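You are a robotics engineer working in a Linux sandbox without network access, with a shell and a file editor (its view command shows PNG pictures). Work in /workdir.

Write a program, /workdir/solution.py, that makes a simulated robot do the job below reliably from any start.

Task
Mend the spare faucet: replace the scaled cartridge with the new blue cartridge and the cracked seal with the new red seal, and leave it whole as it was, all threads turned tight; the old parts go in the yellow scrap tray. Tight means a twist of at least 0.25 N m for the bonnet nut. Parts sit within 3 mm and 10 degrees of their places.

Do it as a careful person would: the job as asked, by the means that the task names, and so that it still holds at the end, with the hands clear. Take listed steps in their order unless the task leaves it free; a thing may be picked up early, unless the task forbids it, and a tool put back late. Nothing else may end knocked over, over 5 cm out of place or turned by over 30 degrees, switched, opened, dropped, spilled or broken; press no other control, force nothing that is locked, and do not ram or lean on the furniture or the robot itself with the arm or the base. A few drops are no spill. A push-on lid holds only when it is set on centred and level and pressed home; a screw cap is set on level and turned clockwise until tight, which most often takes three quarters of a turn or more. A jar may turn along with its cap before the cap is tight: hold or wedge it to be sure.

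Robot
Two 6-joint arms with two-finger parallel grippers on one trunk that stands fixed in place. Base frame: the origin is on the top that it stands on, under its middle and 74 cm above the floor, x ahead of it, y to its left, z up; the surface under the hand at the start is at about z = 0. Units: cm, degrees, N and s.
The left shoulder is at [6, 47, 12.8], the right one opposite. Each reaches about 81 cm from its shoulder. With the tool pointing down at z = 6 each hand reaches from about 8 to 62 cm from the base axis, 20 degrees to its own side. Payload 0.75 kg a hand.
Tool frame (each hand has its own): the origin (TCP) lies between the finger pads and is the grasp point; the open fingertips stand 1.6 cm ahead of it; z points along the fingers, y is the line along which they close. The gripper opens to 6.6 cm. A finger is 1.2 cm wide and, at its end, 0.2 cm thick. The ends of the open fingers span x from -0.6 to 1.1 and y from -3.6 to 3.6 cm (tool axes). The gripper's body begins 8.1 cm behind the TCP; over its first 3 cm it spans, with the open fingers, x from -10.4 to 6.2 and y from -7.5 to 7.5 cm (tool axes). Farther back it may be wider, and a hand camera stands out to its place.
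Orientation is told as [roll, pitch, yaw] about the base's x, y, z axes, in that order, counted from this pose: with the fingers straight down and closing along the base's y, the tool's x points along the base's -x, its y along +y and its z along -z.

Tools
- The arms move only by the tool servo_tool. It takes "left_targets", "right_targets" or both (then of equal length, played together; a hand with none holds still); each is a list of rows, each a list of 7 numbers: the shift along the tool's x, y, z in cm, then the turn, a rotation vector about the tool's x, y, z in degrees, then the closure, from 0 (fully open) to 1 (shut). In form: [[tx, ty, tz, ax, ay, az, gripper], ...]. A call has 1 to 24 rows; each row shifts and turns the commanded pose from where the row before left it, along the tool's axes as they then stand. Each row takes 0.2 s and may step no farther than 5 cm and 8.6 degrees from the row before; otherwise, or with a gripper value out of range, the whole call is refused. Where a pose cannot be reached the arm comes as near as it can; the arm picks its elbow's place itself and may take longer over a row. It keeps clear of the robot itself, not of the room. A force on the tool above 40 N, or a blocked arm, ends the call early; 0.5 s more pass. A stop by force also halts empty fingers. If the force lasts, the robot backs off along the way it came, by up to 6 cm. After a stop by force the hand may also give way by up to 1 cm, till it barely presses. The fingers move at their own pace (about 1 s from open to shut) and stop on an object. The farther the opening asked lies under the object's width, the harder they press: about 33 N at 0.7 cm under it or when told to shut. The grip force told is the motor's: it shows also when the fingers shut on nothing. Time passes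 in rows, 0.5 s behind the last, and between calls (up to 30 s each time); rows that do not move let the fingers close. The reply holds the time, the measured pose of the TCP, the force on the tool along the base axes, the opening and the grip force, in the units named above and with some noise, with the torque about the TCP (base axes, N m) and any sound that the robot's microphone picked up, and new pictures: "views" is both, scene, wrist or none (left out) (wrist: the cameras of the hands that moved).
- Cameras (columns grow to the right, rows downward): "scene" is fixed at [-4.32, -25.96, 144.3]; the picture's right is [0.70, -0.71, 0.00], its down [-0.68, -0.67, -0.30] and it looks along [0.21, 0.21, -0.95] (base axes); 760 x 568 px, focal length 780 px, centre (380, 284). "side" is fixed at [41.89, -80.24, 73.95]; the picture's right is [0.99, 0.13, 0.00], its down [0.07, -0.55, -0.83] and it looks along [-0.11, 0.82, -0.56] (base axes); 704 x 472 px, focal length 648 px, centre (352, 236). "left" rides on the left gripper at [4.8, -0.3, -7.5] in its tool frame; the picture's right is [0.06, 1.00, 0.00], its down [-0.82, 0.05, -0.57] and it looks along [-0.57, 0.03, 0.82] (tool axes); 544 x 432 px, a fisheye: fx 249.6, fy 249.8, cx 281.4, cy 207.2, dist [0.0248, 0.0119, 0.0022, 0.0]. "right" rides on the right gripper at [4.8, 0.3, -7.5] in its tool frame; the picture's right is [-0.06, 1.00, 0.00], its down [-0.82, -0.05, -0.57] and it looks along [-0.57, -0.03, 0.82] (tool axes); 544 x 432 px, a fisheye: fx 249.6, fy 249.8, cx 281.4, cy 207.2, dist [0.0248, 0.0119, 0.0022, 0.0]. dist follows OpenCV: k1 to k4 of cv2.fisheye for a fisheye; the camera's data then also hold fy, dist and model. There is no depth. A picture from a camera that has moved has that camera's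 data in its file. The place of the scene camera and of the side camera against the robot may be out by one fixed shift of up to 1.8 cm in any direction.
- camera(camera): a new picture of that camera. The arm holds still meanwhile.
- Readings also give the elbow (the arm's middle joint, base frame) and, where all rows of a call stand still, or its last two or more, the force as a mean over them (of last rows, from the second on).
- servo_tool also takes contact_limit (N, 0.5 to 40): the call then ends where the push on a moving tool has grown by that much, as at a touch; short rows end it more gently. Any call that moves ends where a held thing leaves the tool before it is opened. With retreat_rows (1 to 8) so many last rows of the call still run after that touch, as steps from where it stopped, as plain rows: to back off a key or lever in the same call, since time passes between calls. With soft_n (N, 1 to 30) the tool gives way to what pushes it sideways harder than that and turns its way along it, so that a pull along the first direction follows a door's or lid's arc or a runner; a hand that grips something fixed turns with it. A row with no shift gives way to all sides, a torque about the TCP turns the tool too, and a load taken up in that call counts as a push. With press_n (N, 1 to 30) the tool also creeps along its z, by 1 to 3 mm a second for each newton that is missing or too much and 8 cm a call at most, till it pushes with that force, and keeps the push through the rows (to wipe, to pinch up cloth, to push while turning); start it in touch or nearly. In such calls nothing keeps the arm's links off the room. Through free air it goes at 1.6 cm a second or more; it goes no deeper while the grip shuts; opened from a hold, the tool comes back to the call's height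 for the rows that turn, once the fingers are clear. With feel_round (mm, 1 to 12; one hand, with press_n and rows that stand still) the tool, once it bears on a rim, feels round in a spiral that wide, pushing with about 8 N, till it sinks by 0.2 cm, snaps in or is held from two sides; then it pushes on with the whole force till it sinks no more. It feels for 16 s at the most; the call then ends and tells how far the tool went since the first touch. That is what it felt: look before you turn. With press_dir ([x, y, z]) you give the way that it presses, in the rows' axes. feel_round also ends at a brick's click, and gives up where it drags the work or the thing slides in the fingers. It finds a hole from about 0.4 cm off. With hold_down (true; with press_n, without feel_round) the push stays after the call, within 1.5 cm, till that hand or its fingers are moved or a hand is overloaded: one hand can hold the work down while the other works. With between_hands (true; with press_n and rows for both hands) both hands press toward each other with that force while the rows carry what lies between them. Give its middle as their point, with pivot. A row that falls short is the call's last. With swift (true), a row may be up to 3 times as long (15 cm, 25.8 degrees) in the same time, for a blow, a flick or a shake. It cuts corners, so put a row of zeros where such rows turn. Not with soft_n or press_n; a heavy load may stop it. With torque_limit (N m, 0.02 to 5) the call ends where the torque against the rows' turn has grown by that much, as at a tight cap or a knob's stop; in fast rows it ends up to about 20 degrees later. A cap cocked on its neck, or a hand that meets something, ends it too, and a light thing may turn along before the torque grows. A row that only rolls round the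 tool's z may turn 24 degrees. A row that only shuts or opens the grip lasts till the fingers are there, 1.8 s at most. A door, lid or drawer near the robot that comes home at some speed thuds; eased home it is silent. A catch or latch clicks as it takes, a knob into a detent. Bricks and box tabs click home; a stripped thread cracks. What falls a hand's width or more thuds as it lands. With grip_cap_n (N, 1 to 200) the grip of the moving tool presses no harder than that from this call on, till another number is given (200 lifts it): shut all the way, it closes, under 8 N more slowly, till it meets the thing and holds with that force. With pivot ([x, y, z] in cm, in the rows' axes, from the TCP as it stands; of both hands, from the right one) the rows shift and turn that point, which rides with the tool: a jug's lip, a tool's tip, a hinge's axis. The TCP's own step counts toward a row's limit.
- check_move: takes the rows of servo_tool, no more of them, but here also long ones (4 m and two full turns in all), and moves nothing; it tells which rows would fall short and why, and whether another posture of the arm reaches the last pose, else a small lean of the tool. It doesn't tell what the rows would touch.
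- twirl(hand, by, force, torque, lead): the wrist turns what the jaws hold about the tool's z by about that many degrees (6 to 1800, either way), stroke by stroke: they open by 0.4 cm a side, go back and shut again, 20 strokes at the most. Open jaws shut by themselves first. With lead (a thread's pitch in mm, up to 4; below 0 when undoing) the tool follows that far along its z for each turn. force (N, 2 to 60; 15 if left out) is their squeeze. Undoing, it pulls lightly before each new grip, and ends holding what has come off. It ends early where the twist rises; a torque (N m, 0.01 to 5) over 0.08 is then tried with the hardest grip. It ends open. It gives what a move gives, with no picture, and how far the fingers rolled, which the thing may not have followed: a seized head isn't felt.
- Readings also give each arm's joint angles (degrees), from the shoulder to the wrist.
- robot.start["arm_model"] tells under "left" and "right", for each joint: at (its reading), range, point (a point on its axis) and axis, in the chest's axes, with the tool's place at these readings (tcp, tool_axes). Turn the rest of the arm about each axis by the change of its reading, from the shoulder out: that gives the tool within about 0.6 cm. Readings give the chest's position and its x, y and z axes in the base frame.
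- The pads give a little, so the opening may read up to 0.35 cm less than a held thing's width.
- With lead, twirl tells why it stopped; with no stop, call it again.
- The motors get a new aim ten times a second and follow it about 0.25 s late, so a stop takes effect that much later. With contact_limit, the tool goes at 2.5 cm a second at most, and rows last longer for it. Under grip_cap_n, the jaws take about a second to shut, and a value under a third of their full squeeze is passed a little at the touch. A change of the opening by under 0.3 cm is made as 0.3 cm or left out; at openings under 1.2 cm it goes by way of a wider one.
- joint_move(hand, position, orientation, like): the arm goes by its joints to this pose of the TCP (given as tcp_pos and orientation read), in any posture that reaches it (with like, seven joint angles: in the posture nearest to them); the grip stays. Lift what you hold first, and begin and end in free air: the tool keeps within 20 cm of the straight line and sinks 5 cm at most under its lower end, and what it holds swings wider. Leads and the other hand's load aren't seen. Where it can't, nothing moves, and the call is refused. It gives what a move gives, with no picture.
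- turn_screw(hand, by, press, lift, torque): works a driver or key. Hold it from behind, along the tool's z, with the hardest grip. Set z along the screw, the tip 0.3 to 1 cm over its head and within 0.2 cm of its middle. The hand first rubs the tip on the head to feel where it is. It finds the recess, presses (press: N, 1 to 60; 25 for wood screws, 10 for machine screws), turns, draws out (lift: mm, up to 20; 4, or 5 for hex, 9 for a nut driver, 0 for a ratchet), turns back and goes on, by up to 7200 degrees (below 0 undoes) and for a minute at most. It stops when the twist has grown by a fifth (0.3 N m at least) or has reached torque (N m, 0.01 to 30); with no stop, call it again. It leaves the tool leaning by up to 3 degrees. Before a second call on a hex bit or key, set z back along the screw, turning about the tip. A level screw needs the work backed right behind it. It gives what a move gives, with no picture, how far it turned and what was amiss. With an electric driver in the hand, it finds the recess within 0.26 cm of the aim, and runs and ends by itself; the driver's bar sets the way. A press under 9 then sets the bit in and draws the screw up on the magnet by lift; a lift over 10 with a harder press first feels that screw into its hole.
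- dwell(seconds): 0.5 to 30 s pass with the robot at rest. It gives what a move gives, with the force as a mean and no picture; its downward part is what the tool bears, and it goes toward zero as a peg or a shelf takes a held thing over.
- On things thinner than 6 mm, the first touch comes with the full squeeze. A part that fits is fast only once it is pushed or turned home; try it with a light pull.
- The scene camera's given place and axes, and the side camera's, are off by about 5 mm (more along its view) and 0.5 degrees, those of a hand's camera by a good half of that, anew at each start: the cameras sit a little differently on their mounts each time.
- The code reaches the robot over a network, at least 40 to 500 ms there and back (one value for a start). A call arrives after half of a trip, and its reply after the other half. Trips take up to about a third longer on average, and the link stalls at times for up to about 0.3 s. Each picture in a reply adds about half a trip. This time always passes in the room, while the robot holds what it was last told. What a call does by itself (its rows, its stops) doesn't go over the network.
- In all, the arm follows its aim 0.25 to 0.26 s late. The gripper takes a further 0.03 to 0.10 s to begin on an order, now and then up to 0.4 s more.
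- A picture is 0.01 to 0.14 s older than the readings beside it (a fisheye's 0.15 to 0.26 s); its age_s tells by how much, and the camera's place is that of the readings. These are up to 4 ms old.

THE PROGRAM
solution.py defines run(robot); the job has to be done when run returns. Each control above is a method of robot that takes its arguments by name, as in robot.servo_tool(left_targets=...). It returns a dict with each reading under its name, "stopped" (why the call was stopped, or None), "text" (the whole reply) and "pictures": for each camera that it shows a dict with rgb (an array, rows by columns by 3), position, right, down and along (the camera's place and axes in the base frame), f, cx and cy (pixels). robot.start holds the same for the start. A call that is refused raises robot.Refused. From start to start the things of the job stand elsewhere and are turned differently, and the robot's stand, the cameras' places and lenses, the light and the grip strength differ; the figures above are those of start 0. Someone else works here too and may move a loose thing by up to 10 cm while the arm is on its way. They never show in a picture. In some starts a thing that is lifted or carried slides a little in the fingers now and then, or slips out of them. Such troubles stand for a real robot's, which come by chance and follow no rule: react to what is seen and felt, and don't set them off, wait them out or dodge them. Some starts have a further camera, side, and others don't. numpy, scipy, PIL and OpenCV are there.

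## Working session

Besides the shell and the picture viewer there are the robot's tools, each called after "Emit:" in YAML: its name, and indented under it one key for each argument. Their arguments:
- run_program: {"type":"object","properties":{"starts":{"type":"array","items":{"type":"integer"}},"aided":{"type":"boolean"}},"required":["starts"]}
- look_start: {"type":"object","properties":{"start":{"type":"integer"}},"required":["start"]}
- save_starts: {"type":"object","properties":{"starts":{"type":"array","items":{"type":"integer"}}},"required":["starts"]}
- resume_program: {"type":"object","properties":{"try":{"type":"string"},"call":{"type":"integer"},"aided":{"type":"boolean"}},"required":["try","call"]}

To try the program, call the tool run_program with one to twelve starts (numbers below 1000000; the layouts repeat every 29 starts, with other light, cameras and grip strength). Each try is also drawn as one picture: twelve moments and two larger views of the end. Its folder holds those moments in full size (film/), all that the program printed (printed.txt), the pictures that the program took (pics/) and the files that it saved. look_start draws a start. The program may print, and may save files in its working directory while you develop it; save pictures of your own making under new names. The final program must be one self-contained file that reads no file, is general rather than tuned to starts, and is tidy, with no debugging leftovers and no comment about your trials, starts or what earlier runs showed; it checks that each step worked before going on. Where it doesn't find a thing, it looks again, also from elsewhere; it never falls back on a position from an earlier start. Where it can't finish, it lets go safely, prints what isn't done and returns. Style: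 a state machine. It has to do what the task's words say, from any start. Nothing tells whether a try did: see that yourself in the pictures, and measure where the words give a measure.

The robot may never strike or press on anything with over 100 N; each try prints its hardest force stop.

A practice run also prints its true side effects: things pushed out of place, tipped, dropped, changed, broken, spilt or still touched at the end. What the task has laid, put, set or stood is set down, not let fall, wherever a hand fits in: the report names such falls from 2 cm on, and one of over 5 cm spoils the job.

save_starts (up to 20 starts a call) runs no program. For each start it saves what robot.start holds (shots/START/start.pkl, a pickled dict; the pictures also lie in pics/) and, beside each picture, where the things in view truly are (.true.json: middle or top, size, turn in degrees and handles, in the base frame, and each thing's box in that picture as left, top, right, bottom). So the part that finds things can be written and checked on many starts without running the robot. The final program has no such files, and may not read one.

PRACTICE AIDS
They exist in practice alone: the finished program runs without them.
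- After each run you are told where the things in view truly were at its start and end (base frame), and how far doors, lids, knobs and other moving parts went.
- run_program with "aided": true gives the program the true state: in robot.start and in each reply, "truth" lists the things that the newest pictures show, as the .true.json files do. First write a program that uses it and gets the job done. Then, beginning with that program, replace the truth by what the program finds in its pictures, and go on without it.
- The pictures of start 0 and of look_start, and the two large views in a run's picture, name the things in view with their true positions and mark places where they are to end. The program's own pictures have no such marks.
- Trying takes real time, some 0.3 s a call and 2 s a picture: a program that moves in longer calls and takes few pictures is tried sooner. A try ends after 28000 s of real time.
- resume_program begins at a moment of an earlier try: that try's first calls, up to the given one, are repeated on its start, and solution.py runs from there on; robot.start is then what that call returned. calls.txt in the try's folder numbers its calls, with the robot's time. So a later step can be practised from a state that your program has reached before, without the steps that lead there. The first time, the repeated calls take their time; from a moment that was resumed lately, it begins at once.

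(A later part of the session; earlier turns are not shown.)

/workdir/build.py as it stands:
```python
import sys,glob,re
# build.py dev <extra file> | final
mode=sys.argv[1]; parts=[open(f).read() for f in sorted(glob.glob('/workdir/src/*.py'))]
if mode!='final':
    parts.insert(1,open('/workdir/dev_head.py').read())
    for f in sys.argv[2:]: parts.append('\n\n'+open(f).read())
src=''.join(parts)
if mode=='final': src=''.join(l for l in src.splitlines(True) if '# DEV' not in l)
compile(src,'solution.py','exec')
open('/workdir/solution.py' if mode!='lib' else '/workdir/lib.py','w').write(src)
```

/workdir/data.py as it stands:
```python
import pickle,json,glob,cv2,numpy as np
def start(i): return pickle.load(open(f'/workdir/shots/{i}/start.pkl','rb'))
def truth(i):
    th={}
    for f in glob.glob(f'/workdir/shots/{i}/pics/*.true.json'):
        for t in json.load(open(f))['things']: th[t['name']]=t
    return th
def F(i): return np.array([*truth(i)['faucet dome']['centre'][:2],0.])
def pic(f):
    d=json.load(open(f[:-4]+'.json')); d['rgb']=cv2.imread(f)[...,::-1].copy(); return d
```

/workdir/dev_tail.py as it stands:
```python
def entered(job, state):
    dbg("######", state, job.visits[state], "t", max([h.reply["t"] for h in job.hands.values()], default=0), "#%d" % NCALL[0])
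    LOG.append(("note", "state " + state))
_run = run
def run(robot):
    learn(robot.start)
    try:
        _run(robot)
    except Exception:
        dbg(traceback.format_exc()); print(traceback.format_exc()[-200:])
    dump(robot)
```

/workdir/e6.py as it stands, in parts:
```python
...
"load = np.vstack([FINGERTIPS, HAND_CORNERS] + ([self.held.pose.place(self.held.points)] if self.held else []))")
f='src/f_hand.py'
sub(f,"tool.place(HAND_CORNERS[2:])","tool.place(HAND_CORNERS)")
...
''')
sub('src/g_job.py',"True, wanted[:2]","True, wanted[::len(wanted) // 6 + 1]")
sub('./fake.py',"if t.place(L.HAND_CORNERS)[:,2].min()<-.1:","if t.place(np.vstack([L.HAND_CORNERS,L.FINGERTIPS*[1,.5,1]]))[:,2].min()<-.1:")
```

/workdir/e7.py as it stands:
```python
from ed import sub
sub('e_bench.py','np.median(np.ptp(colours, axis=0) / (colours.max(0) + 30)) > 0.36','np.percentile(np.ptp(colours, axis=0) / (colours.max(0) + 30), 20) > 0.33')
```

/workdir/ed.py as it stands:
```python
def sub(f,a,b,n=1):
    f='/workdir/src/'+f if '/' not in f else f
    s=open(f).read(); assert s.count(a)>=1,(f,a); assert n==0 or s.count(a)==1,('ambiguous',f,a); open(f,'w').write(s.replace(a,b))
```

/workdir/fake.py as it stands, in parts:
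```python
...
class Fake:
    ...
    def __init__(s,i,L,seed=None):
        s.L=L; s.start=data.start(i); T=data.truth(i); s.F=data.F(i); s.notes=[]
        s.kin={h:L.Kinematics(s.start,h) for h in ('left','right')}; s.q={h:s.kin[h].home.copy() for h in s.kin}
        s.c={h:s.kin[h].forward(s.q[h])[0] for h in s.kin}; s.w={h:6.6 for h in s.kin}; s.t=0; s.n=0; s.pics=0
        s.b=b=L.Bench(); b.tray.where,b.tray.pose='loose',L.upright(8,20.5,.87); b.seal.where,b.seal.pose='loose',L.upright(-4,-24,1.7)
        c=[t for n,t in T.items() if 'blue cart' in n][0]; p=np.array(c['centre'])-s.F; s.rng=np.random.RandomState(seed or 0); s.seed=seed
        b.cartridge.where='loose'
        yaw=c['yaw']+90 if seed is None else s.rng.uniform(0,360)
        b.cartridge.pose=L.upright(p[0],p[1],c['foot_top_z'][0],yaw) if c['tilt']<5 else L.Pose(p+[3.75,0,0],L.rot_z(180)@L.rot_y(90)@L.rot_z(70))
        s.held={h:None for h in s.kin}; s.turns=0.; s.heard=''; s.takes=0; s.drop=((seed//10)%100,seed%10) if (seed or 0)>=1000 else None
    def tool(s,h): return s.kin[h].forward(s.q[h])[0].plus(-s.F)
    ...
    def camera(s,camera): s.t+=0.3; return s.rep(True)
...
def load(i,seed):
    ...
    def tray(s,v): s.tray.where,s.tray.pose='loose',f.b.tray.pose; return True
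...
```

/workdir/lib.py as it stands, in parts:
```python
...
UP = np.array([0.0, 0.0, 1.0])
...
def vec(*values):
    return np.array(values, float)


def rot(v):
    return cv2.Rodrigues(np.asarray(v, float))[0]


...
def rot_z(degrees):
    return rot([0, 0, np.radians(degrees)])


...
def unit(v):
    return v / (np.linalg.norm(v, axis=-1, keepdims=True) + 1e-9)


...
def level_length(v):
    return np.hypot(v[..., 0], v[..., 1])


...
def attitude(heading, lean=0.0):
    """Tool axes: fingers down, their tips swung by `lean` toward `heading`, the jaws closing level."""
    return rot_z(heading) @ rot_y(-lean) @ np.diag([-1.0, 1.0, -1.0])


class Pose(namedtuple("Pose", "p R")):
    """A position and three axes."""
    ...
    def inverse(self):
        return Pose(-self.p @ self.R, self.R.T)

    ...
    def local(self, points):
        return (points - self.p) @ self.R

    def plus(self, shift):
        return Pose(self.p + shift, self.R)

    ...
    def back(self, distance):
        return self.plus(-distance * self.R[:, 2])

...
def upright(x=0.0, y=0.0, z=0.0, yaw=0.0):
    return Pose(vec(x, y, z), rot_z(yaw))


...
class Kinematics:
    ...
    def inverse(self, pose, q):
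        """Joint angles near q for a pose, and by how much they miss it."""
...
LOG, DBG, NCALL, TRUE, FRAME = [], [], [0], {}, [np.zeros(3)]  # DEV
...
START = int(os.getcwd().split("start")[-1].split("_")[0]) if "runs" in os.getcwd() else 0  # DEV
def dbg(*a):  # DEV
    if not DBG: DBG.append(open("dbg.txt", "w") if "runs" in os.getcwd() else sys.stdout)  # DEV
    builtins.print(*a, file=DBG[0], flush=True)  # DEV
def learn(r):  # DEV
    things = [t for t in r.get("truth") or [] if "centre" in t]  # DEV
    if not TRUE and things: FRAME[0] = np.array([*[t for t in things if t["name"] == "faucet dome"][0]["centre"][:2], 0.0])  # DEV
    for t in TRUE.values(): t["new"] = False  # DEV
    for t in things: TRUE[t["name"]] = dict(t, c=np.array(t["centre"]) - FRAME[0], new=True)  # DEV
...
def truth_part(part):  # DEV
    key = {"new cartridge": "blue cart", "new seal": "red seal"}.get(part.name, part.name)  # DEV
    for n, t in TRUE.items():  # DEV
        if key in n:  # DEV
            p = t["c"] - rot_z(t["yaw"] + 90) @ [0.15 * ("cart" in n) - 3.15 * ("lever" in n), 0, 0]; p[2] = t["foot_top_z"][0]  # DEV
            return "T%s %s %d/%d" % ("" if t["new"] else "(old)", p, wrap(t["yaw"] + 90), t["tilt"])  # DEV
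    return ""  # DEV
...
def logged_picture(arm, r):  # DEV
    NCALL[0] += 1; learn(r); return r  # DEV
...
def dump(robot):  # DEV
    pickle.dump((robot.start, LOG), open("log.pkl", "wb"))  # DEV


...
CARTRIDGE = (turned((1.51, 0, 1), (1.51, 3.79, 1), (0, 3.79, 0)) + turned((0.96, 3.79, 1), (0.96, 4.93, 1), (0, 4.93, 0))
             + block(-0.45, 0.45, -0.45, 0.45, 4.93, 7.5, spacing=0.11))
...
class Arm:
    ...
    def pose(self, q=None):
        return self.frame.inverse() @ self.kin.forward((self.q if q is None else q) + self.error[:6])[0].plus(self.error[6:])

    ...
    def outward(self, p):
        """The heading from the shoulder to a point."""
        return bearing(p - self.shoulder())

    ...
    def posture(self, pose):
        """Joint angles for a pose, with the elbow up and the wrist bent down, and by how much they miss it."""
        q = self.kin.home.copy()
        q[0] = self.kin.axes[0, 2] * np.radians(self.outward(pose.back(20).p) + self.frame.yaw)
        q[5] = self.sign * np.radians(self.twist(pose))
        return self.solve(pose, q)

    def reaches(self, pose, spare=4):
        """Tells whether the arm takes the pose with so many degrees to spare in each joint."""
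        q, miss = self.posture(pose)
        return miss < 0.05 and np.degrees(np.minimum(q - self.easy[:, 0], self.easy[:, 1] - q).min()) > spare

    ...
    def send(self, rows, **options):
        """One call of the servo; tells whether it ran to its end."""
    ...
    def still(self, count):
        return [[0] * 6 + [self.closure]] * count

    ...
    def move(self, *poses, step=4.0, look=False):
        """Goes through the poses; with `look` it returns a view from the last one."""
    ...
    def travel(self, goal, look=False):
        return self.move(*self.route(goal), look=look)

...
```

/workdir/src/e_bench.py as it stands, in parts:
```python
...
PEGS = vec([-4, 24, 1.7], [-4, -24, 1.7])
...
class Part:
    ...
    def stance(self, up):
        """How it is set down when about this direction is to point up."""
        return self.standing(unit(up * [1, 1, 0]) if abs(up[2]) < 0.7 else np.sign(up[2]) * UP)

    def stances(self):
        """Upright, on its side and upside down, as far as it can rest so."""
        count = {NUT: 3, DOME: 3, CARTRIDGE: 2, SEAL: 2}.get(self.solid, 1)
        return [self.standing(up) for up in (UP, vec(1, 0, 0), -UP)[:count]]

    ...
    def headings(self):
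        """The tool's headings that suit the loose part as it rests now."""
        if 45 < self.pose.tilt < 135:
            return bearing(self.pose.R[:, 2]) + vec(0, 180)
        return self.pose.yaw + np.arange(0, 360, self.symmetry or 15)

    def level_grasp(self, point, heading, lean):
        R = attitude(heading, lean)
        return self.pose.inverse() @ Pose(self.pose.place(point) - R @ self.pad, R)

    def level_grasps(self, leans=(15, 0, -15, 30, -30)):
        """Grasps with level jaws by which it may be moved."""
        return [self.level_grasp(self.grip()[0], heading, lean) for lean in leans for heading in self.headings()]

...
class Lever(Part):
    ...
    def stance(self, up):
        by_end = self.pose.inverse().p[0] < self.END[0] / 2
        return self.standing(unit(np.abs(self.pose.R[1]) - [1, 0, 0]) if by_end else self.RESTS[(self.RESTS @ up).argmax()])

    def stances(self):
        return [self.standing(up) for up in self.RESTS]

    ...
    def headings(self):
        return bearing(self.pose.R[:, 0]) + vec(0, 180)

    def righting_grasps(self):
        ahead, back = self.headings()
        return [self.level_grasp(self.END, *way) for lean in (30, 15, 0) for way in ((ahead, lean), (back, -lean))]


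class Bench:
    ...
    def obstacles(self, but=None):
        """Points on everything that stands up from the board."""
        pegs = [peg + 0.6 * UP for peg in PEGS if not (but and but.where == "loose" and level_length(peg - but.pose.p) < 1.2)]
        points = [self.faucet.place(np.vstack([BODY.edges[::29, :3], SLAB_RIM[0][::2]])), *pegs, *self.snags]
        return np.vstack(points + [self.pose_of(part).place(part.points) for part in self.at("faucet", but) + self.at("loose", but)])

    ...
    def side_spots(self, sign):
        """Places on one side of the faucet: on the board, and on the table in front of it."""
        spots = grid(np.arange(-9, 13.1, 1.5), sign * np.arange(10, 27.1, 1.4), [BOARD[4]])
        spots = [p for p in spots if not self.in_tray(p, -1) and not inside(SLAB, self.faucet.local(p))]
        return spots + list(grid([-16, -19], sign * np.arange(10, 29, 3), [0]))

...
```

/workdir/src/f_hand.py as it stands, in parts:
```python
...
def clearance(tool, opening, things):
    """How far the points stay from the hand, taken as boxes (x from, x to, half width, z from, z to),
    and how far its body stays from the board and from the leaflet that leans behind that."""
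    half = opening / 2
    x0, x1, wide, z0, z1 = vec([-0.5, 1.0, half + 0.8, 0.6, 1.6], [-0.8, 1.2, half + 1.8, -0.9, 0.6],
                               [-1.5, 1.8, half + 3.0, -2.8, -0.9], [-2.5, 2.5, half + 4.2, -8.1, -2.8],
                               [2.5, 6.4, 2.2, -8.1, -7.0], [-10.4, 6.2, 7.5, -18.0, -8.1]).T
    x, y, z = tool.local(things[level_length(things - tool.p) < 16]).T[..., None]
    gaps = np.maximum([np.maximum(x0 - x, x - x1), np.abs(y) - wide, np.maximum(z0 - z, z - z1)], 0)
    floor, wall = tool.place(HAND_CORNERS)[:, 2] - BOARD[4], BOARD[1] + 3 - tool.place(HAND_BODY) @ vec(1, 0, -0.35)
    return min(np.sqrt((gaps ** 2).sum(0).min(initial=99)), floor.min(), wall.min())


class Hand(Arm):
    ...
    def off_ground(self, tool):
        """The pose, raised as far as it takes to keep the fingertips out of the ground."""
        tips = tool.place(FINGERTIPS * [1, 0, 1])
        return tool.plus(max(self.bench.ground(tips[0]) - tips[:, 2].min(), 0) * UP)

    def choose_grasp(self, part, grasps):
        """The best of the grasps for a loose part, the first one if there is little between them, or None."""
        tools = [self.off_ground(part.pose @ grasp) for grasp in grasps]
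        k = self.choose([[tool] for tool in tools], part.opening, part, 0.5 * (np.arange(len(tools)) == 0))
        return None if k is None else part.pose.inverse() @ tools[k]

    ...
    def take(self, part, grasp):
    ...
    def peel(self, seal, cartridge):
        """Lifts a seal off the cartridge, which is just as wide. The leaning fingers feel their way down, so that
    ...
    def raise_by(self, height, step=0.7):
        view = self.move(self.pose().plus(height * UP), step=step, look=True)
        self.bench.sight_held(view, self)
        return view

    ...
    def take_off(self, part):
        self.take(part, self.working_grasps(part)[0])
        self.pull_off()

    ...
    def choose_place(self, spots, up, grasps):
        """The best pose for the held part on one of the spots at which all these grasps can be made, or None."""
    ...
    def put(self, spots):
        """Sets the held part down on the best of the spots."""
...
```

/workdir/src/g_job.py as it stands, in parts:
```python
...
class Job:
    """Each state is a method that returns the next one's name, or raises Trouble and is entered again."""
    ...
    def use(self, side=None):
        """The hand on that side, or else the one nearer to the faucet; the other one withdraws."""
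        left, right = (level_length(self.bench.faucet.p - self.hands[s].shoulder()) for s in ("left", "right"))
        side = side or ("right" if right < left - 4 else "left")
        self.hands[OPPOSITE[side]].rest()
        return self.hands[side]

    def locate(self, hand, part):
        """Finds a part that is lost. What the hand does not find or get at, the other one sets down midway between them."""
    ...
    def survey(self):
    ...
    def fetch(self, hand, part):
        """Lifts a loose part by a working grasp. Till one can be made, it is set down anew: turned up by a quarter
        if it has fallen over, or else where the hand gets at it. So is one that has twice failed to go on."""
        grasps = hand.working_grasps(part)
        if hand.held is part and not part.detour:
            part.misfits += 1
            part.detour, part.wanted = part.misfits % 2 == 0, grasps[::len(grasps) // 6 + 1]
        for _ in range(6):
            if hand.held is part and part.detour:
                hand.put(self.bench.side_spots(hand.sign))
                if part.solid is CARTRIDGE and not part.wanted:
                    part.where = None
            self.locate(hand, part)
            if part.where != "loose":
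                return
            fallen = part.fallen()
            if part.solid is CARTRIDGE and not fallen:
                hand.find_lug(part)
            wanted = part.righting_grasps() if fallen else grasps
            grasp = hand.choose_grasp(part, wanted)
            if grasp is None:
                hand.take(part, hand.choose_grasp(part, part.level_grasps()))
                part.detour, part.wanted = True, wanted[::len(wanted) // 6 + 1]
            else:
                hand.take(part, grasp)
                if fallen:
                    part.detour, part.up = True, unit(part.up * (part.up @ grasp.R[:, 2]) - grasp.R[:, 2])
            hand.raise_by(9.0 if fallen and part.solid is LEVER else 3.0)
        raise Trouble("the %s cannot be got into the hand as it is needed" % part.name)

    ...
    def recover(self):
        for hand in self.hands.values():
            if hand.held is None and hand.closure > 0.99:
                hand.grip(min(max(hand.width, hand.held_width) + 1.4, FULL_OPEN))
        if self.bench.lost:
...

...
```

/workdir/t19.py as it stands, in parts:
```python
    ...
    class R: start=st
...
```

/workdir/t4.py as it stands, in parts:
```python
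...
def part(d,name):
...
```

```bash
cd /workdir && cat > t30.py <<'EOF'
import fake, numpy as np, io, sys
def setup(i):
    L,f=fake.load(i,None); L.DBG[:]=[io.StringIO()]
    job=L.Job(f); job.visits['survey']=1; job.survey(); return L,f,job
def main(i):
    L,f,job=setup(i); hand=job.use(); b=job.bench; p=b.lever; out=[]
    b.tray.where,b.tray.pose='loose',f.b.tray.pose
    for st in (1,2,3):
        for turn,lean in [(0,45),(0,30),(0,15),(0,0),(180,-45),(180,-30),(180,-15),(180,0),(180,15)]:
            p.where,p.pose='loose',L.upright(0,15,.9)@p.stances()[st]
            g=p.pose.inverse()@hand.off_ground(p.pose@p.level_grasp(p.END,p.headings()[0]+turn,lean))
            p.where,p.pose,hand.held='hand',g.inverse(),p
            t=p.stance(L.UP)@g
            place=hand.choose_place(b.side_spots(hand.sign),L.UP,[g])
            s='%d st%d %3d %3d  z %.1f elev %.0f floor %.1f body %.1f'%(i,st,turn,lean,t.p[2],np.degrees(np.arcsin(-t.R[2,2])),t.place(L.HAND_CORNERS)[:,2].min(),t.place(L.HAND_BODY)[:,2].min())
            if place: tt=place@g; s+=' -> %s q %s wrist %s'%(tt.p.round(0),np.degrees(hand.posture(tt)[0]).round(),tt.back(20).p.round())
            out.append(s)
    return '\n'.join(out)
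from multiprocessing import Pool
print('\n'.join(Pool(2).map(main,[0,2])))
EOF
OMP_NUM_THREADS=1 python3 t30.py
```

```text
0 st1   0  45  z 6.1 elev 29 floor 2.6 body -0.6 -> [-9. 27.  7.] q [-10.  12. 133.  41.  87. -28.] wrist [ 0. 42. 17.]
0 st1   0  30  z 6.0 elev 20 floor 2.2 body -3.1 -> [-8. 27.  7.] q [ -7.  22. 124.  37.  97. -28.] wrist [ 5. 41. 14.]
0 st1   0  15  z 5.8 elev 9 floor -0.0 body -5.3
0 st1   0   0  z 5.7 elev -1 floor -1.8 body -7.4
0 st1 180 -45  z 6.5 elev 29 floor 2.4 body 1.9 -> [-5. 12.  7.] q [  57.   -5.  156. -147.   35.  109.] wrist [-19.  22.  17.]
0 st1 180 -30  z 6.4 elev 20 floor 2.1 body -0.1 -> [-3. 24.  7.] q [ 54.  28. 110. -40. 103. 105.] wrist [-5.  5. 14.]
0 st1 180 -15  z 6.3 elev 9 floor 1.8 body -2.0 -> [-4. 24.  7.] q [ 59.  31. 115. -48. 104. 109.] wrist [-9.  5. 10.]
0 st1 180   0  z 6.1 elev -1 floor 1.4 body -4.0
0 st1 180  15  z 6.0 elev -12 floor 0.2 body -7.6
0 st2   0  45  z 7.0 elev 27 floor 3.4 body -0.3 -> [-9. 27.  8.] q [ -9.  12. 131.  41.  90. -26.] wrist [ 1. 42. 17.]
0 st2   0  30  z 6.9 elev 17 floor 2.6 body -2.7 -> [-9. 24.  8.] q [-12.  13. 141.  57.  86. -25.] wrist [-3. 43. 14.]
0 st2   0  15  z 6.7 elev 7 floor 0.4 body -4.9 -> [-9. 24.  8.] q [ -9.  25. 133.  53.  97. -27.] wrist [ 1. 42. 10.]
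0 st2   0   0  z 6.5 elev -4 floor -1.3 body -7.3
0 st2 180 -45  z 7.3 elev 27 floor 3.2 body 2.3 -> [-6. 11.  8.] q [  56.   -7.  157. -158.   35.  116.] wrist [-19.  23.  17.]
0 st2 180 -30  z 7.2 elev 17 floor 2.9 body 0.4 -> [-2. 24.  8.] q [ 52.  29. 109. -43. 104. 104.] wrist [-4.  5. 14.]
0 st2 180 -15  z 7.1 elev 7 floor 2.6 body -1.5 -> [-2. 24.  8.] q [ 57.  31. 115. -52. 105. 108.] wrist [-8.  5. 10.]
0 st2 180   0  z 7.0 elev -4 floor 2.0 body -4.0 -> [-1. 24.  8.] q [ 59.  36. 118. -62. 107. 112.] wrist [-10.   7.   7.]
0 st2 180  15  z 6.8 elev -14 floor 0.9 body -7.5
0 st3   0  45  z 7.0 elev 27 floor 3.4 body -0.3 -> [-9. 24.  8.] q [ 56.  22. 114. -26. 103.  32.] wrist [-7.  6. 17.]
0 st3   0  30  z 6.9 elev 17 floor 2.6 body -2.7 -> [-5. 28.  8.] q [-18.  18. 132.  53.  91.  73.] wrist [ 0. 46. 14.]
0 st3   0  15  z 6.7 elev 7 floor 0.4 body -4.9 -> [-5. 28.  8.] q [-23.  23. 138.  62.  92.  63.] wrist [-4. 48. 10.]
0 st3   0   0  z 6.5 elev -4 floor -1.3 body -7.3
0 st3 180 -45  z 7.3 elev 27 floor 3.2 body 2.3 -> [-1. 16.  8.] q [  30.   -7.  157.  158.   35. -116.] wrist [-14.  28.  17.]
0 st3 180 -30  z 7.2 elev 17 floor 2.9 body 0.4 -> [-0. 16.  8.] q [  11.    5.  154.  122.   60. -114.] wrist [-9. 33. 14.]
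0 st3 180 -15  z 7.1 elev 7 floor 2.6 body -1.5 -> [-4. 17.  8.] q [  -0.   18.  148.   95.   81. -120.] wrist [-6. 37. 10.]
0 st3 180   0  z 7.0 elev -4 floor 2.0 body -4.0 -> [-2. 22.  8.] q [ -10.   28.  156.  106.   95. -138.] wrist [-11.  40.   7.]
0 st3 180  15  z 6.8 elev -14 floor 0.9 body -7.5 -> [-3. 22.  8.] q [  -9.   38.  143.   88.  104. -134.] wrist [-6. 41.  3.]
2 st1   0  45  z 6.1 elev 29 floor 2.6 body -0.6 -> [ -0. -24.   7.] q [ 59.  23. 112. -50.  87.  16.] wrist [-9. -9. 17.]
2 st1   0  30  z 6.0 elev 20 floor 2.2 body -3.1 -> [ -5. -23.   7.] q [ 13.  31. 105.  41. 104.  77.] wrist [ 12. -32.  14.]
2 st1   0  15  z 5.8 elev 9 floor -0.0 body -5.3
2 st1   0   0  z 5.7 elev -1 floor -1.8 body -7.4
2 st1 180 -45  z 6.5 elev 29 floor 2.4 body 1.9 -> [ -7. -16.   7.] q [  40.   -7.  158.  146.   35. -108.] wrist [-16. -31.  17.]
2 st1 180 -30  z 6.4 elev 20 floor 2.1 body -0.1 -> [ 12. -27.   7.] q [   2.   15.  137.  122.   52. -106.] wrist [ -1. -41.  14.]
2 st1 180 -15  z 6.3 elev 9 floor 1.8 body -2.0 -> [ 12. -27.   7.] q [   7.   20.  143.  149.   66. -125.] wrist [ -4. -39.  10.]
2 st1 180   0  z 6.1 elev -1 floor 1.4 body -4.0 -> [ 12. -29.   7.] q [  -6.   31.  133.  121.   83. -122.] wrist [  0. -45.   7.]
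2 st1 180  15  z 6.0 elev -12 floor 0.2 body -7.6 -> [ 12. -29.   7.] q [   0.   38.  137.  139.   98. -130.] wrist [ -3. -42.   3.]
2 st2   0  45  z 7.0 elev 27 floor 3.4 body -0.3 -> [ -1. -24.   8.] q [ 60.  23. 112. -49.  91.  16.] wrist [-10.  -9.  17.]
2 st2   0  30  z 6.9 elev 17 floor 2.6 body -2.7 -> [ -5. -22.   8.] q [ 15.  31. 106.  44. 105.  78.] wrist [ 11. -31.  14.]
2 st2   0  15  z 6.7 elev 7 floor 0.4 body -4.9 -> [ -6. -22.   8.] q [ 11.  33. 112.  53. 105.  73.] wrist [ 10. -35.  10.]
2 st2   0   0  z 6.5 elev -4 floor -1.3 body -7.3
2 st2 180 -45  z 7.3 elev 27 floor 3.2 body 2.3 -> [ -6. -16.   8.] q [  42.   -7.  157.  158.   35. -116.] wrist [-16. -30.  17.]
2 st2 180 -30  z 7.2 elev 17 floor 2.9 body 0.4 -> [ 13. -27.   8.] q [   4.   15.  136.  129.   52. -109.] wrist [ -0. -40.  14.]
2 st2 180 -15  z 7.1 elev 7 floor 2.6 body -1.5 -> [ 13. -27.   8.] q [  10.   20.  141.  156.   66. -127.] wrist [ -4. -37.  10.]
2 st2 180   0  z 7.0 elev -4 floor 2.0 body -4.0 -> [ 12. -27.   8.] q [  -1.   31.  134.  126.   85. -123.] wrist [ -0. -43.   7.]
2 st2 180  15  z 6.8 elev -14 floor 0.9 body -7.5 -> [ 12. -27.   8.] q [   5.   38.  137.  145.  100. -130.] wrist [ -3. -40.   3.]
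2 st3   0  45  z 7.0 elev 27 floor 3.4 body -0.3 -> [ -9. -27.   8.] q [  4.  14. 127.  43.  90. -24.] wrist [  3. -40.  17.]
2 st3   0  30  z 6.9 elev 17 floor 2.6 body -2.7 -> [ -9. -27.   8.] q [  8.  24. 119.  40. 101. -24.] wrist [  7. -37.  14.]
2 st3   0  15  z 6.7 elev 7 floor 0.4 body -4.9 -> [ -8. -24.   8.] q [  3.  27. 128.  57.  97. -24.] wrist [  3. -41.  10.]
2 st3   0   0  z 6.5 elev -4 floor -1.3 body -7.3
2 st3 180 -45  z 7.3 elev 27 floor 3.2 body 2.3 -> [  2. -24.   8.] q [  37.   -6.  156. -159.   34.  116.] wrist [-14. -32.  17.]
2 st3 180 -30  z 7.2 elev 17 floor 2.9 body 0.4 -> [  4. -23.   8.] q [  52.    8.  149. -125.   58.  113.] wrist [-15. -25.  14.]
2 st3 180 -15  z 7.1 elev 7 floor 2.6 body -1.5 -> [  2. -21.   8.] q [  50.   16.  155. -151.   75.  130.] wrist [-17. -28.  10.]
2 st3 180   0  z 7.0 elev -4 floor 2.0 body -4.0
2 st3 180  15  z 6.8 elev -14 floor 0.9 body -7.5
```

```bash
cd /workdir && cat > /tmp/e.py <<'EOF'
from ed import sub
sub('f_hand.py','''[2.5, 6.4, 2.2, -8.1, -7.0], [-10.4, 6.2, 7.5, -18.0, -8.1]).T
    x, y, z = tool.local(things[level_length(things - tool.p) < 16]).T[..., None]''','''[2.5, 6.4, 2.2, -8.1, -7.0], [-10.4, 6.2, 7.5, -18.0, -8.1], [-6, 6, 6, -26, -18]).T
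    x, y, z = tool.local(things[level_length(things - tool.back(10).p) < 17]).T[..., None]''')
sub('e_bench.py','for lean in (30, 15, 0) for way','for lean in (45, 37, 29) for way')
sub('e_bench.py','''        pegs = [peg + 0.6 * UP for peg in PEGS if''','''        pegs = [peg + self.seal.points for peg in PEGS if''')
EOF
PYTHONPATH=. python3 /tmp/e.py; grep -n -A32 "topples" /tmp/fake_2:1011.txt | grep -v "settle\|check" | cut -c1-200 | head -30
```

```text
49:!!! topples [-0.71  0.71  0.  ]
51-  chose 1 of 6 room 2.0 twist 1
54-== seized lever t 86.4 #10 r [ -5.52 -21.6    7.33] h40 l30 w 0.0 F [-0.4, 0.4, 0.9] 0.0
55-TROUBLE lever_off the lever was missed
56-###### lever_off 3 t 88.2 #10
57-== find lever t 88.2 #10 r [ -3.99 -20.3   10.8 ] h40 l30 w 4.36 F [-0.4, 0.4, 0.9] 0.0
59-  chose 0 of 45 room 9.9 twist 0
61-  chose 5 of 6 room 0.7 twist 1
62-!!! hand hits new seal [ -4.4 -20.6   2.6]
65-== seized lever t 96.4 #12 r [ -4.43 -20.62   2.58] h40 l0 w 1.53 F [-0.4, 0.4, 0.9] 0.0
66-TROUBLE lever_off the lever was missed
67-###### lever_off 4 t 98.2 #12
68-== find lever t 98.2 #12 r [ -4.43 -20.62   6.58] h40 l0 w 4.36 F [-0.4, 0.4, 0.9] 0.0
70-  chose 0 of 45 room 9.9 twist 0
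72-  chose 5 of 6 room 0.7 twist 1
75-== seized lever t 106.2 #14 r [ -4.43 -20.62   2.58] h40 l0 w 1.53 F [-0.4, 0.4, 0.9] 0.0
76-TROUBLE lever_off the lever was missed
77-###### lever_off 5 t 108.0 #14
78-== find lever t 108.0 #14 r [ -4.43 -20.62   6.58] h40 l0 w 4.36 F [-0.4, 0.4, 0.9] 0.0
80-  chose 0 of 45 room 9.9 twist 0
```

```bash
cd /workdir && cat > /tmp/e.py <<'EOF'
from ed import sub
sub('g_job.py','''                if part.solid is CARTRIDGE and not part.wanted:
''','''                if not part.wanted:
''')
EOF
PYTHONPATH=. python3 /tmp/e.py; sed -i 's/s.rng=np.random.RandomState(seed or 0)/s.rng=np.random.RandomState((seed or 0)+7*i)/' fake.py; python3 build.py dev dev_tail.py; OMP_NUM_THREADS=1 python3 fake.py 0 2 4 $(for s in 0 2 4 13 12 7 21 9; do for k in 1 2 3; do echo $s:101$k; done; done) 2>&1 | cut -d'|' -f1,3- | sed 's/undo the bonnet.*check the work//; s/take the lever off: //g' | cut -c1-420
```

```text
@@ 0 t 461 calls 263 pics 95 cpu 7 | OK | 
@@ 2 t 436 calls 250 pics 87 cpu 7 | OK | 
@@ 4 t 487 calls 276 pics 99 cpu 8 | OK | 
@@ 0:1011 t 57 calls 20 pics 11 cpu 2 | ver / the right hand cannot get at the lever / Not done: take the lever off; take the dome off;  | ['SLIP lever [-4. 11.  3.] 178']
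@@ 0:1012 t 485 calls 273 pics 102 cpu 8 | the lever slipped from the hand / OK | ['SLIP lever [-7. 16.  2.] 90', 'topples [-0.71 -0.    0.71]']
@@ 0:1013 t 527 calls 290 pics 107 cpu 9 | the lever slipped from the hand / OK | ['SLIP lever [-4. 15.  2.] 90', 'topples [-0.71 -0.    0.71]']
@@ 2:1011 t 577 calls 318 pics 117 cpu 12 | the lever slipped from the hand / OK | ['SLIP lever [  8. -16.   3.] 178', 'topples [-0.71  0.71  0.  ]', 'topples [-0.71 -0.    0.71]']
@@ 2:1012 t 527 calls 300 pics 111 cpu 10 | the lever slipped from the hand / OK | ['SLIP lever [ 11. -14.   2.] 90', 'topples [-0.71 -0.    0.71]']
@@ 2:1013 t 516 calls 289 pics 106 cpu 9 | the lever slipped from the hand / OK | ['SLIP lever [ 13. -12.   2.] 90', 'hand hits lever [ 11.6 -21.2  12.1]', 'hand hits new cartridge [ 11.6 -21.2  12.1]', 'hand hits new seal [ 11.6 -21.2  12.1]', 'hand hits tray [ 11.6 -21.2  12.1]']
@@ 4:1011 t 67 calls 23 pics 13 cpu 1 | ver / the right hand cannot get at the lever / Not done: take the lever off; take the dome off;  | ['SLIP lever [-10.  10.   3.] 178']
@@ 4:1012 t 555 calls 312 pics 117 cpu 10 | the lever slipped from the hand / OK | ['SLIP lever [-6. 15.  2.] 90', 'topples [-0.71 -0.    0.71]']
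@@ 4:1013 t 568 calls 314 pics 117 cpu 10 | the lever slipped from the hand / OK | ['SLIP lever [-11.  14.   1.] 90', 'topples [-0.71  0.    0.71]']
@@ 13:1011 t 555 calls 305 pics 112 cpu 10 | the lever slipped from the hand / OK | ['SLIP lever [ 12. -11.   3.] 178', 'topples [-0.71  0.71  0.  ]', 'topples [-0.71 -0.    0.71]']
@@ 13:1012 t 512 calls 287 pics 105 cpu 9 | the lever slipped from the hand / OK | ['SLIP lever [  8. -14.   2.] 90', 'hand hits new cartridge [  7.3 -27.5   8.6]', 'hand hits new seal [  7.3 -27.5   8.6]', 'hand hits tray [  7.3 -27.5   8.6]', 'hand hits dome [  7.3 -27.5   8.6]']
@@ 13:1013 t 534 calls 299 pics 111 cpu 10 | the lever slipped from the hand / OK | ['SLIP lever [  9. -15.   2.] 90', 'topples [-0.71  0.    0.71]']
@@ 12:1011 t 67 calls 22 pics 13 cpu 1 | ver / the right hand cannot get at the lever / Not done: take the lever off; take the dome off;  | ['SLIP lever [-10.  10.   3.] 178']
@@ 12:1012 t 510 calls 286 pics 108 cpu 8 | the lever slipped from the hand / OK | ['SLIP lever [ 0. 14.  2.] 90', 'topples [-0.71 -0.    0.71]']
@@ 12:1013 t 63 calls 22 pics 13 cpu 1 | ver / the right hand cannot get at the lever / Not done: take the lever off; take the dome off;  | ['SLIP lever [-6.  9.  2.] 90']
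@@ 7:1011 t 552 calls 304 pics 113 cpu 9 | the lever slipped from the hand / OK | ['SLIP lever [-8. 17.  3.] 178', 'topples [-0.71  0.71  0.  ]', 'topples [-0.71  0.    0.71]']
@@ 7:1012 t 513 calls 287 pics 107 cpu 8 | the lever slipped from the hand / OK | ['SLIP lever [-11.   7.   1.] 90', 'topples [-0.71  0.    0.71]']
@@ 7:1013 t 510 calls 278 pics 102 cpu 8 | the lever slipped from the hand / OK | ['SLIP lever [-8. 14.  2.] 90', 'topples [-0.71  0.    0.71]']
@@ 21:1011 t 559 calls 315 pics 117 cpu 11 | the lever slipped from the hand / OK | ['SLIP lever [  7. -13.   3.] 178', 'topples [-0.71  0.71  0.  ]', 'topples [-0.71 -0.    0.71]']
@@ 21:1012 t 505 calls 278 pics 101 cpu 8 | the lever slipped from the hand / OK | ['SLIP lever [10. -7.  2.] 90', 'topples [-0.71 -0.    0.71]']
@@ 21:1013 t 512 calls 287 pics 106 cpu 8 | the lever slipped from the hand / OK | ['SLIP lever [  6. -12.   2.] 90', 'hand hits new cartridge [  6.9 -25.1   8.6]', 'hand hits new seal [  6.9 -25.1   8.6]', 'hand hits tray [  6.9 -25.1   8.6]', 'hand hits dome [  6.9 -25.1   8.6]']
@@ 9:1011 t 582 calls 326 pics 124 cpu 10 | the lever slipped from the hand / OK | ['SLIP lever [-11.  17.   3.] 178', 'topples [-0.71  0.71  0.  ]', 'topples [-0.71  0.    0.71]']
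@@ 9:1012 t 513 calls 287 pics 108 cpu 8 | the lever slipped from the hand / OK | ['SLIP lever [-11.  16.   1.] 90', 'topples [-0.71 -0.    0.71]']
@@ 9:1013 t 515 calls 288 pics 106 cpu 10 | the lever slipped from the hand / OK | ['SLIP lever [-10.  15.   2.] 90', 'topples [-0.71 -0.    0.71]']
```

```bash
cd /workdir && cat > dev_drop.py <<'EOF'
def entered(job, state):
    dbg("######", state, job.visits[state], "t", max([h.reply["t"] for h in job.hands.values()], default=0), "#%d" % NCALL[0])
    LOG.append(("note", "state " + state))
def attempt(job, name, action):
    for visit in range(1, 8):
        job.visits[name] += 1
        try:
            entered(job, name); job.recover(); action()
            return visit
        except (Trouble, job.robot.Refused) as trouble:
            dbg("TROUBLE", name, trouble)
    return 0
def let_fall(job, hand, part, rng):
    for _ in range(50):
        spot = vec(rng.uniform(-9, 6), hand.sign * rng.uniform(12, 23), rng.uniform(9, 19) + 5 * (part.solid is CARTRIDGE))
        way = rot_z(hand.sign * 90 + rng.uniform(-60, 60))[:, 0] * rng.choice([-1, 1])
        goal = Pose(spot, rot(np.radians(rng.uniform(-15, 15)) * unit(way)) @ attitude(hand.outward(spot) + rng.uniform(-40, 40), rng.uniform(0, 45)))
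        if all(hand.reaches(goal.plus(s * way), 8) and clearance(goal.plus(s * way), 6.6, job.bench.obstacles()) > 2 for s in (-3, 3)): break
    hand.travel(goal.plus(-3 * way))
    part.pose, part.where, hand.held = goal @ part.pose, None, None
    hand.closure = 0.0
    hand.move(goal.plus(3 * way), step=rng.uniform(1.2, 3))
    hand.send(hand.still(5)); learn(logged_picture(hand, job.robot.camera(camera="scene")))
    dbg("FELL", part.name, "from", part.pose.p, truth_part(part))
def run(robot):
    learn(robot.start)
    job = Job(robot); b = job.bench; rng = np.random.RandomState(START + SALT); out = []
    def now(): return max(h.reply["t"] for h in job.hands.values())
    def cycle(side, part, count, get, back):
        if not attempt(job, "get " + part.name.split()[-1], lambda: get(job.use(side))): return out.append("NOGET " + part.name)
        for k in range(count):
            if now() > LIMIT: break
            hand = job.use(side); t = now()
            if hand.held is not part:
                def again():
                    job.locate(hand, part); hand.take(part, hand.choose_grasp(part, part.level_grasps())); hand.raise_by(3.0)
                if not attempt(job, "again", again): return out.append("NOAGAIN")
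            let_fall(job, hand, part, rng); fell = truth_part(part).split()[-1:]
            visits = attempt(job, "recover", lambda: back(job.use(side)))
            out.append("%s %s: %d (%.0fs)" % (part.name, fell, visits, now() - t)); dbg("RESULT", out[-1], truth_part(part))
            if not visits: break
        for hand in job.hands.values():
            if hand.held: attempt(job, "putback", lambda: hand.put(b.side_spots(hand.sign)))
    def state(name): return attempt(job, name, getattr(job, name))
    def off(part): return lambda hand: (job.locate(hand, part), hand.take_off(part) if part.where == "faucet" else job.fetch(hand, part))
    def fetch(part): return lambda hand: job.fetch(hand, part)
    def scrap(part): return lambda hand: job.scrap(hand, part)
    try:
        state("survey")
        plan = PLANS[START]
        if "cartridge" in plan: cycle("right", b.cartridge, plan["cartridge"], fetch(b.cartridge), fetch(b.cartridge))
        if "seal" in plan: cycle("right", b.seal, plan["seal"], fetch(b.seal), fetch(b.seal))
        if "lever" in plan: cycle(None, b.lever, plan["lever"], off(b.lever), fetch(b.lever))
        if "dome" in plan: cycle(None, b.dome, plan["dome"], off(b.dome), fetch(b.dome))
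        if "nut" in plan:
            state("undo_nut"); state("nut_off")
            cycle(None, b.nut, plan["nut"], fetch(b.nut), fetch(b.nut))
        if "old" in plan:
            cycle("left", b.old_seal, plan["old"], lambda hand: (job.locate(hand, b.old_seal), hand.peel(b.old_seal, b.old_cartridge)), scrap(b.old_seal))
            cycle("left", b.old_cartridge, plan["old"], off(b.old_cartridge), scrap(b.old_cartridge))
    except Exception:
        dbg(traceback.format_exc()); print(traceback.format_exc()[-200:])
    print(" | ".join(out))
    dump(robot)
SALT, LIMIT = 0, 520
PLANS = {0: dict(lever=3, dome=2), 2: dict(lever=3, dome=2), 7: dict(lever=3, dome=2), 13: dict(lever=2, dome=3), 3: dict(lever=1, dome=4),
         5: dict(cartridge=2, seal=3), 6: dict(cartridge=2, seal=3), 10: dict(cartridge=1, seal=4),
         11: dict(lever=0, dome=0, nut=4), 23: dict(lever=0, dome=0, nut=4), 14: dict(lever=0, dome=0, nut=0, old=2), 15: dict(lever=0, dome=0, nut=0, old=2), 1: dict(lever=0, dome=0)}
EOF
python3 build.py dev dev_drop.py && python3 - <<'EOF'
import os; os.environ['OMP_NUM_THREADS']='1'
import fake, io, sys
for i in (0,5,11,14):
    L,f=fake.load(i,None); L.START=i; out=io.StringIO(); L.DBG[:]=[out]; L.logged_picture=lambda a,r:r
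    L.run(f); print(i,f.t,f.notes[:4]); 
EOF
```

```text
lever []: 1 (15s) | lever []: 1 (17s) | lever []: 1 (16s) | dome []: 1 (16s) | dome []: 1 (16s)
0 125.30000000000058 ['dropped lever 11.791312413318227', 'dropped lever 13.698048296787205', 'TILTED lever 23.343431994908165', 'dropped lever 14.378676835565797']
new cartridge []: 1 (18s) | new cartridge []: 1 (18s) | new seal []: 1 (18s) | new seal []: 1 (46s) | new seal []: 1 (19s)
5 172.89999999999907 ['dropped new cartridge 7.610915923423254', 'load hits new seal [ -3.3 -23.5   9.1]', 'dropped new cartridge 12.059834126133278', 'TILTED new cartridge 17.35338768397215']
bonnet nut []: 0 (58s)
11 191.69999999999794 ['dropped bonnet nut 9.842582070426987', 'TILTED bonnet nut 19.087062278595603']
cracked seal []: 0 (52s) | scaled cartridge []: 1 (28s) | scaled cartridge []: 1 (38s)
14 293.09999999999536 ['dropped cracked seal 14.516334110865644', 'TILTED cracked seal 23.892342418240613', 'dropped scaled cartridge 11.119550278775051', 'TILTED scaled cartridge 25.340305597693554']
```

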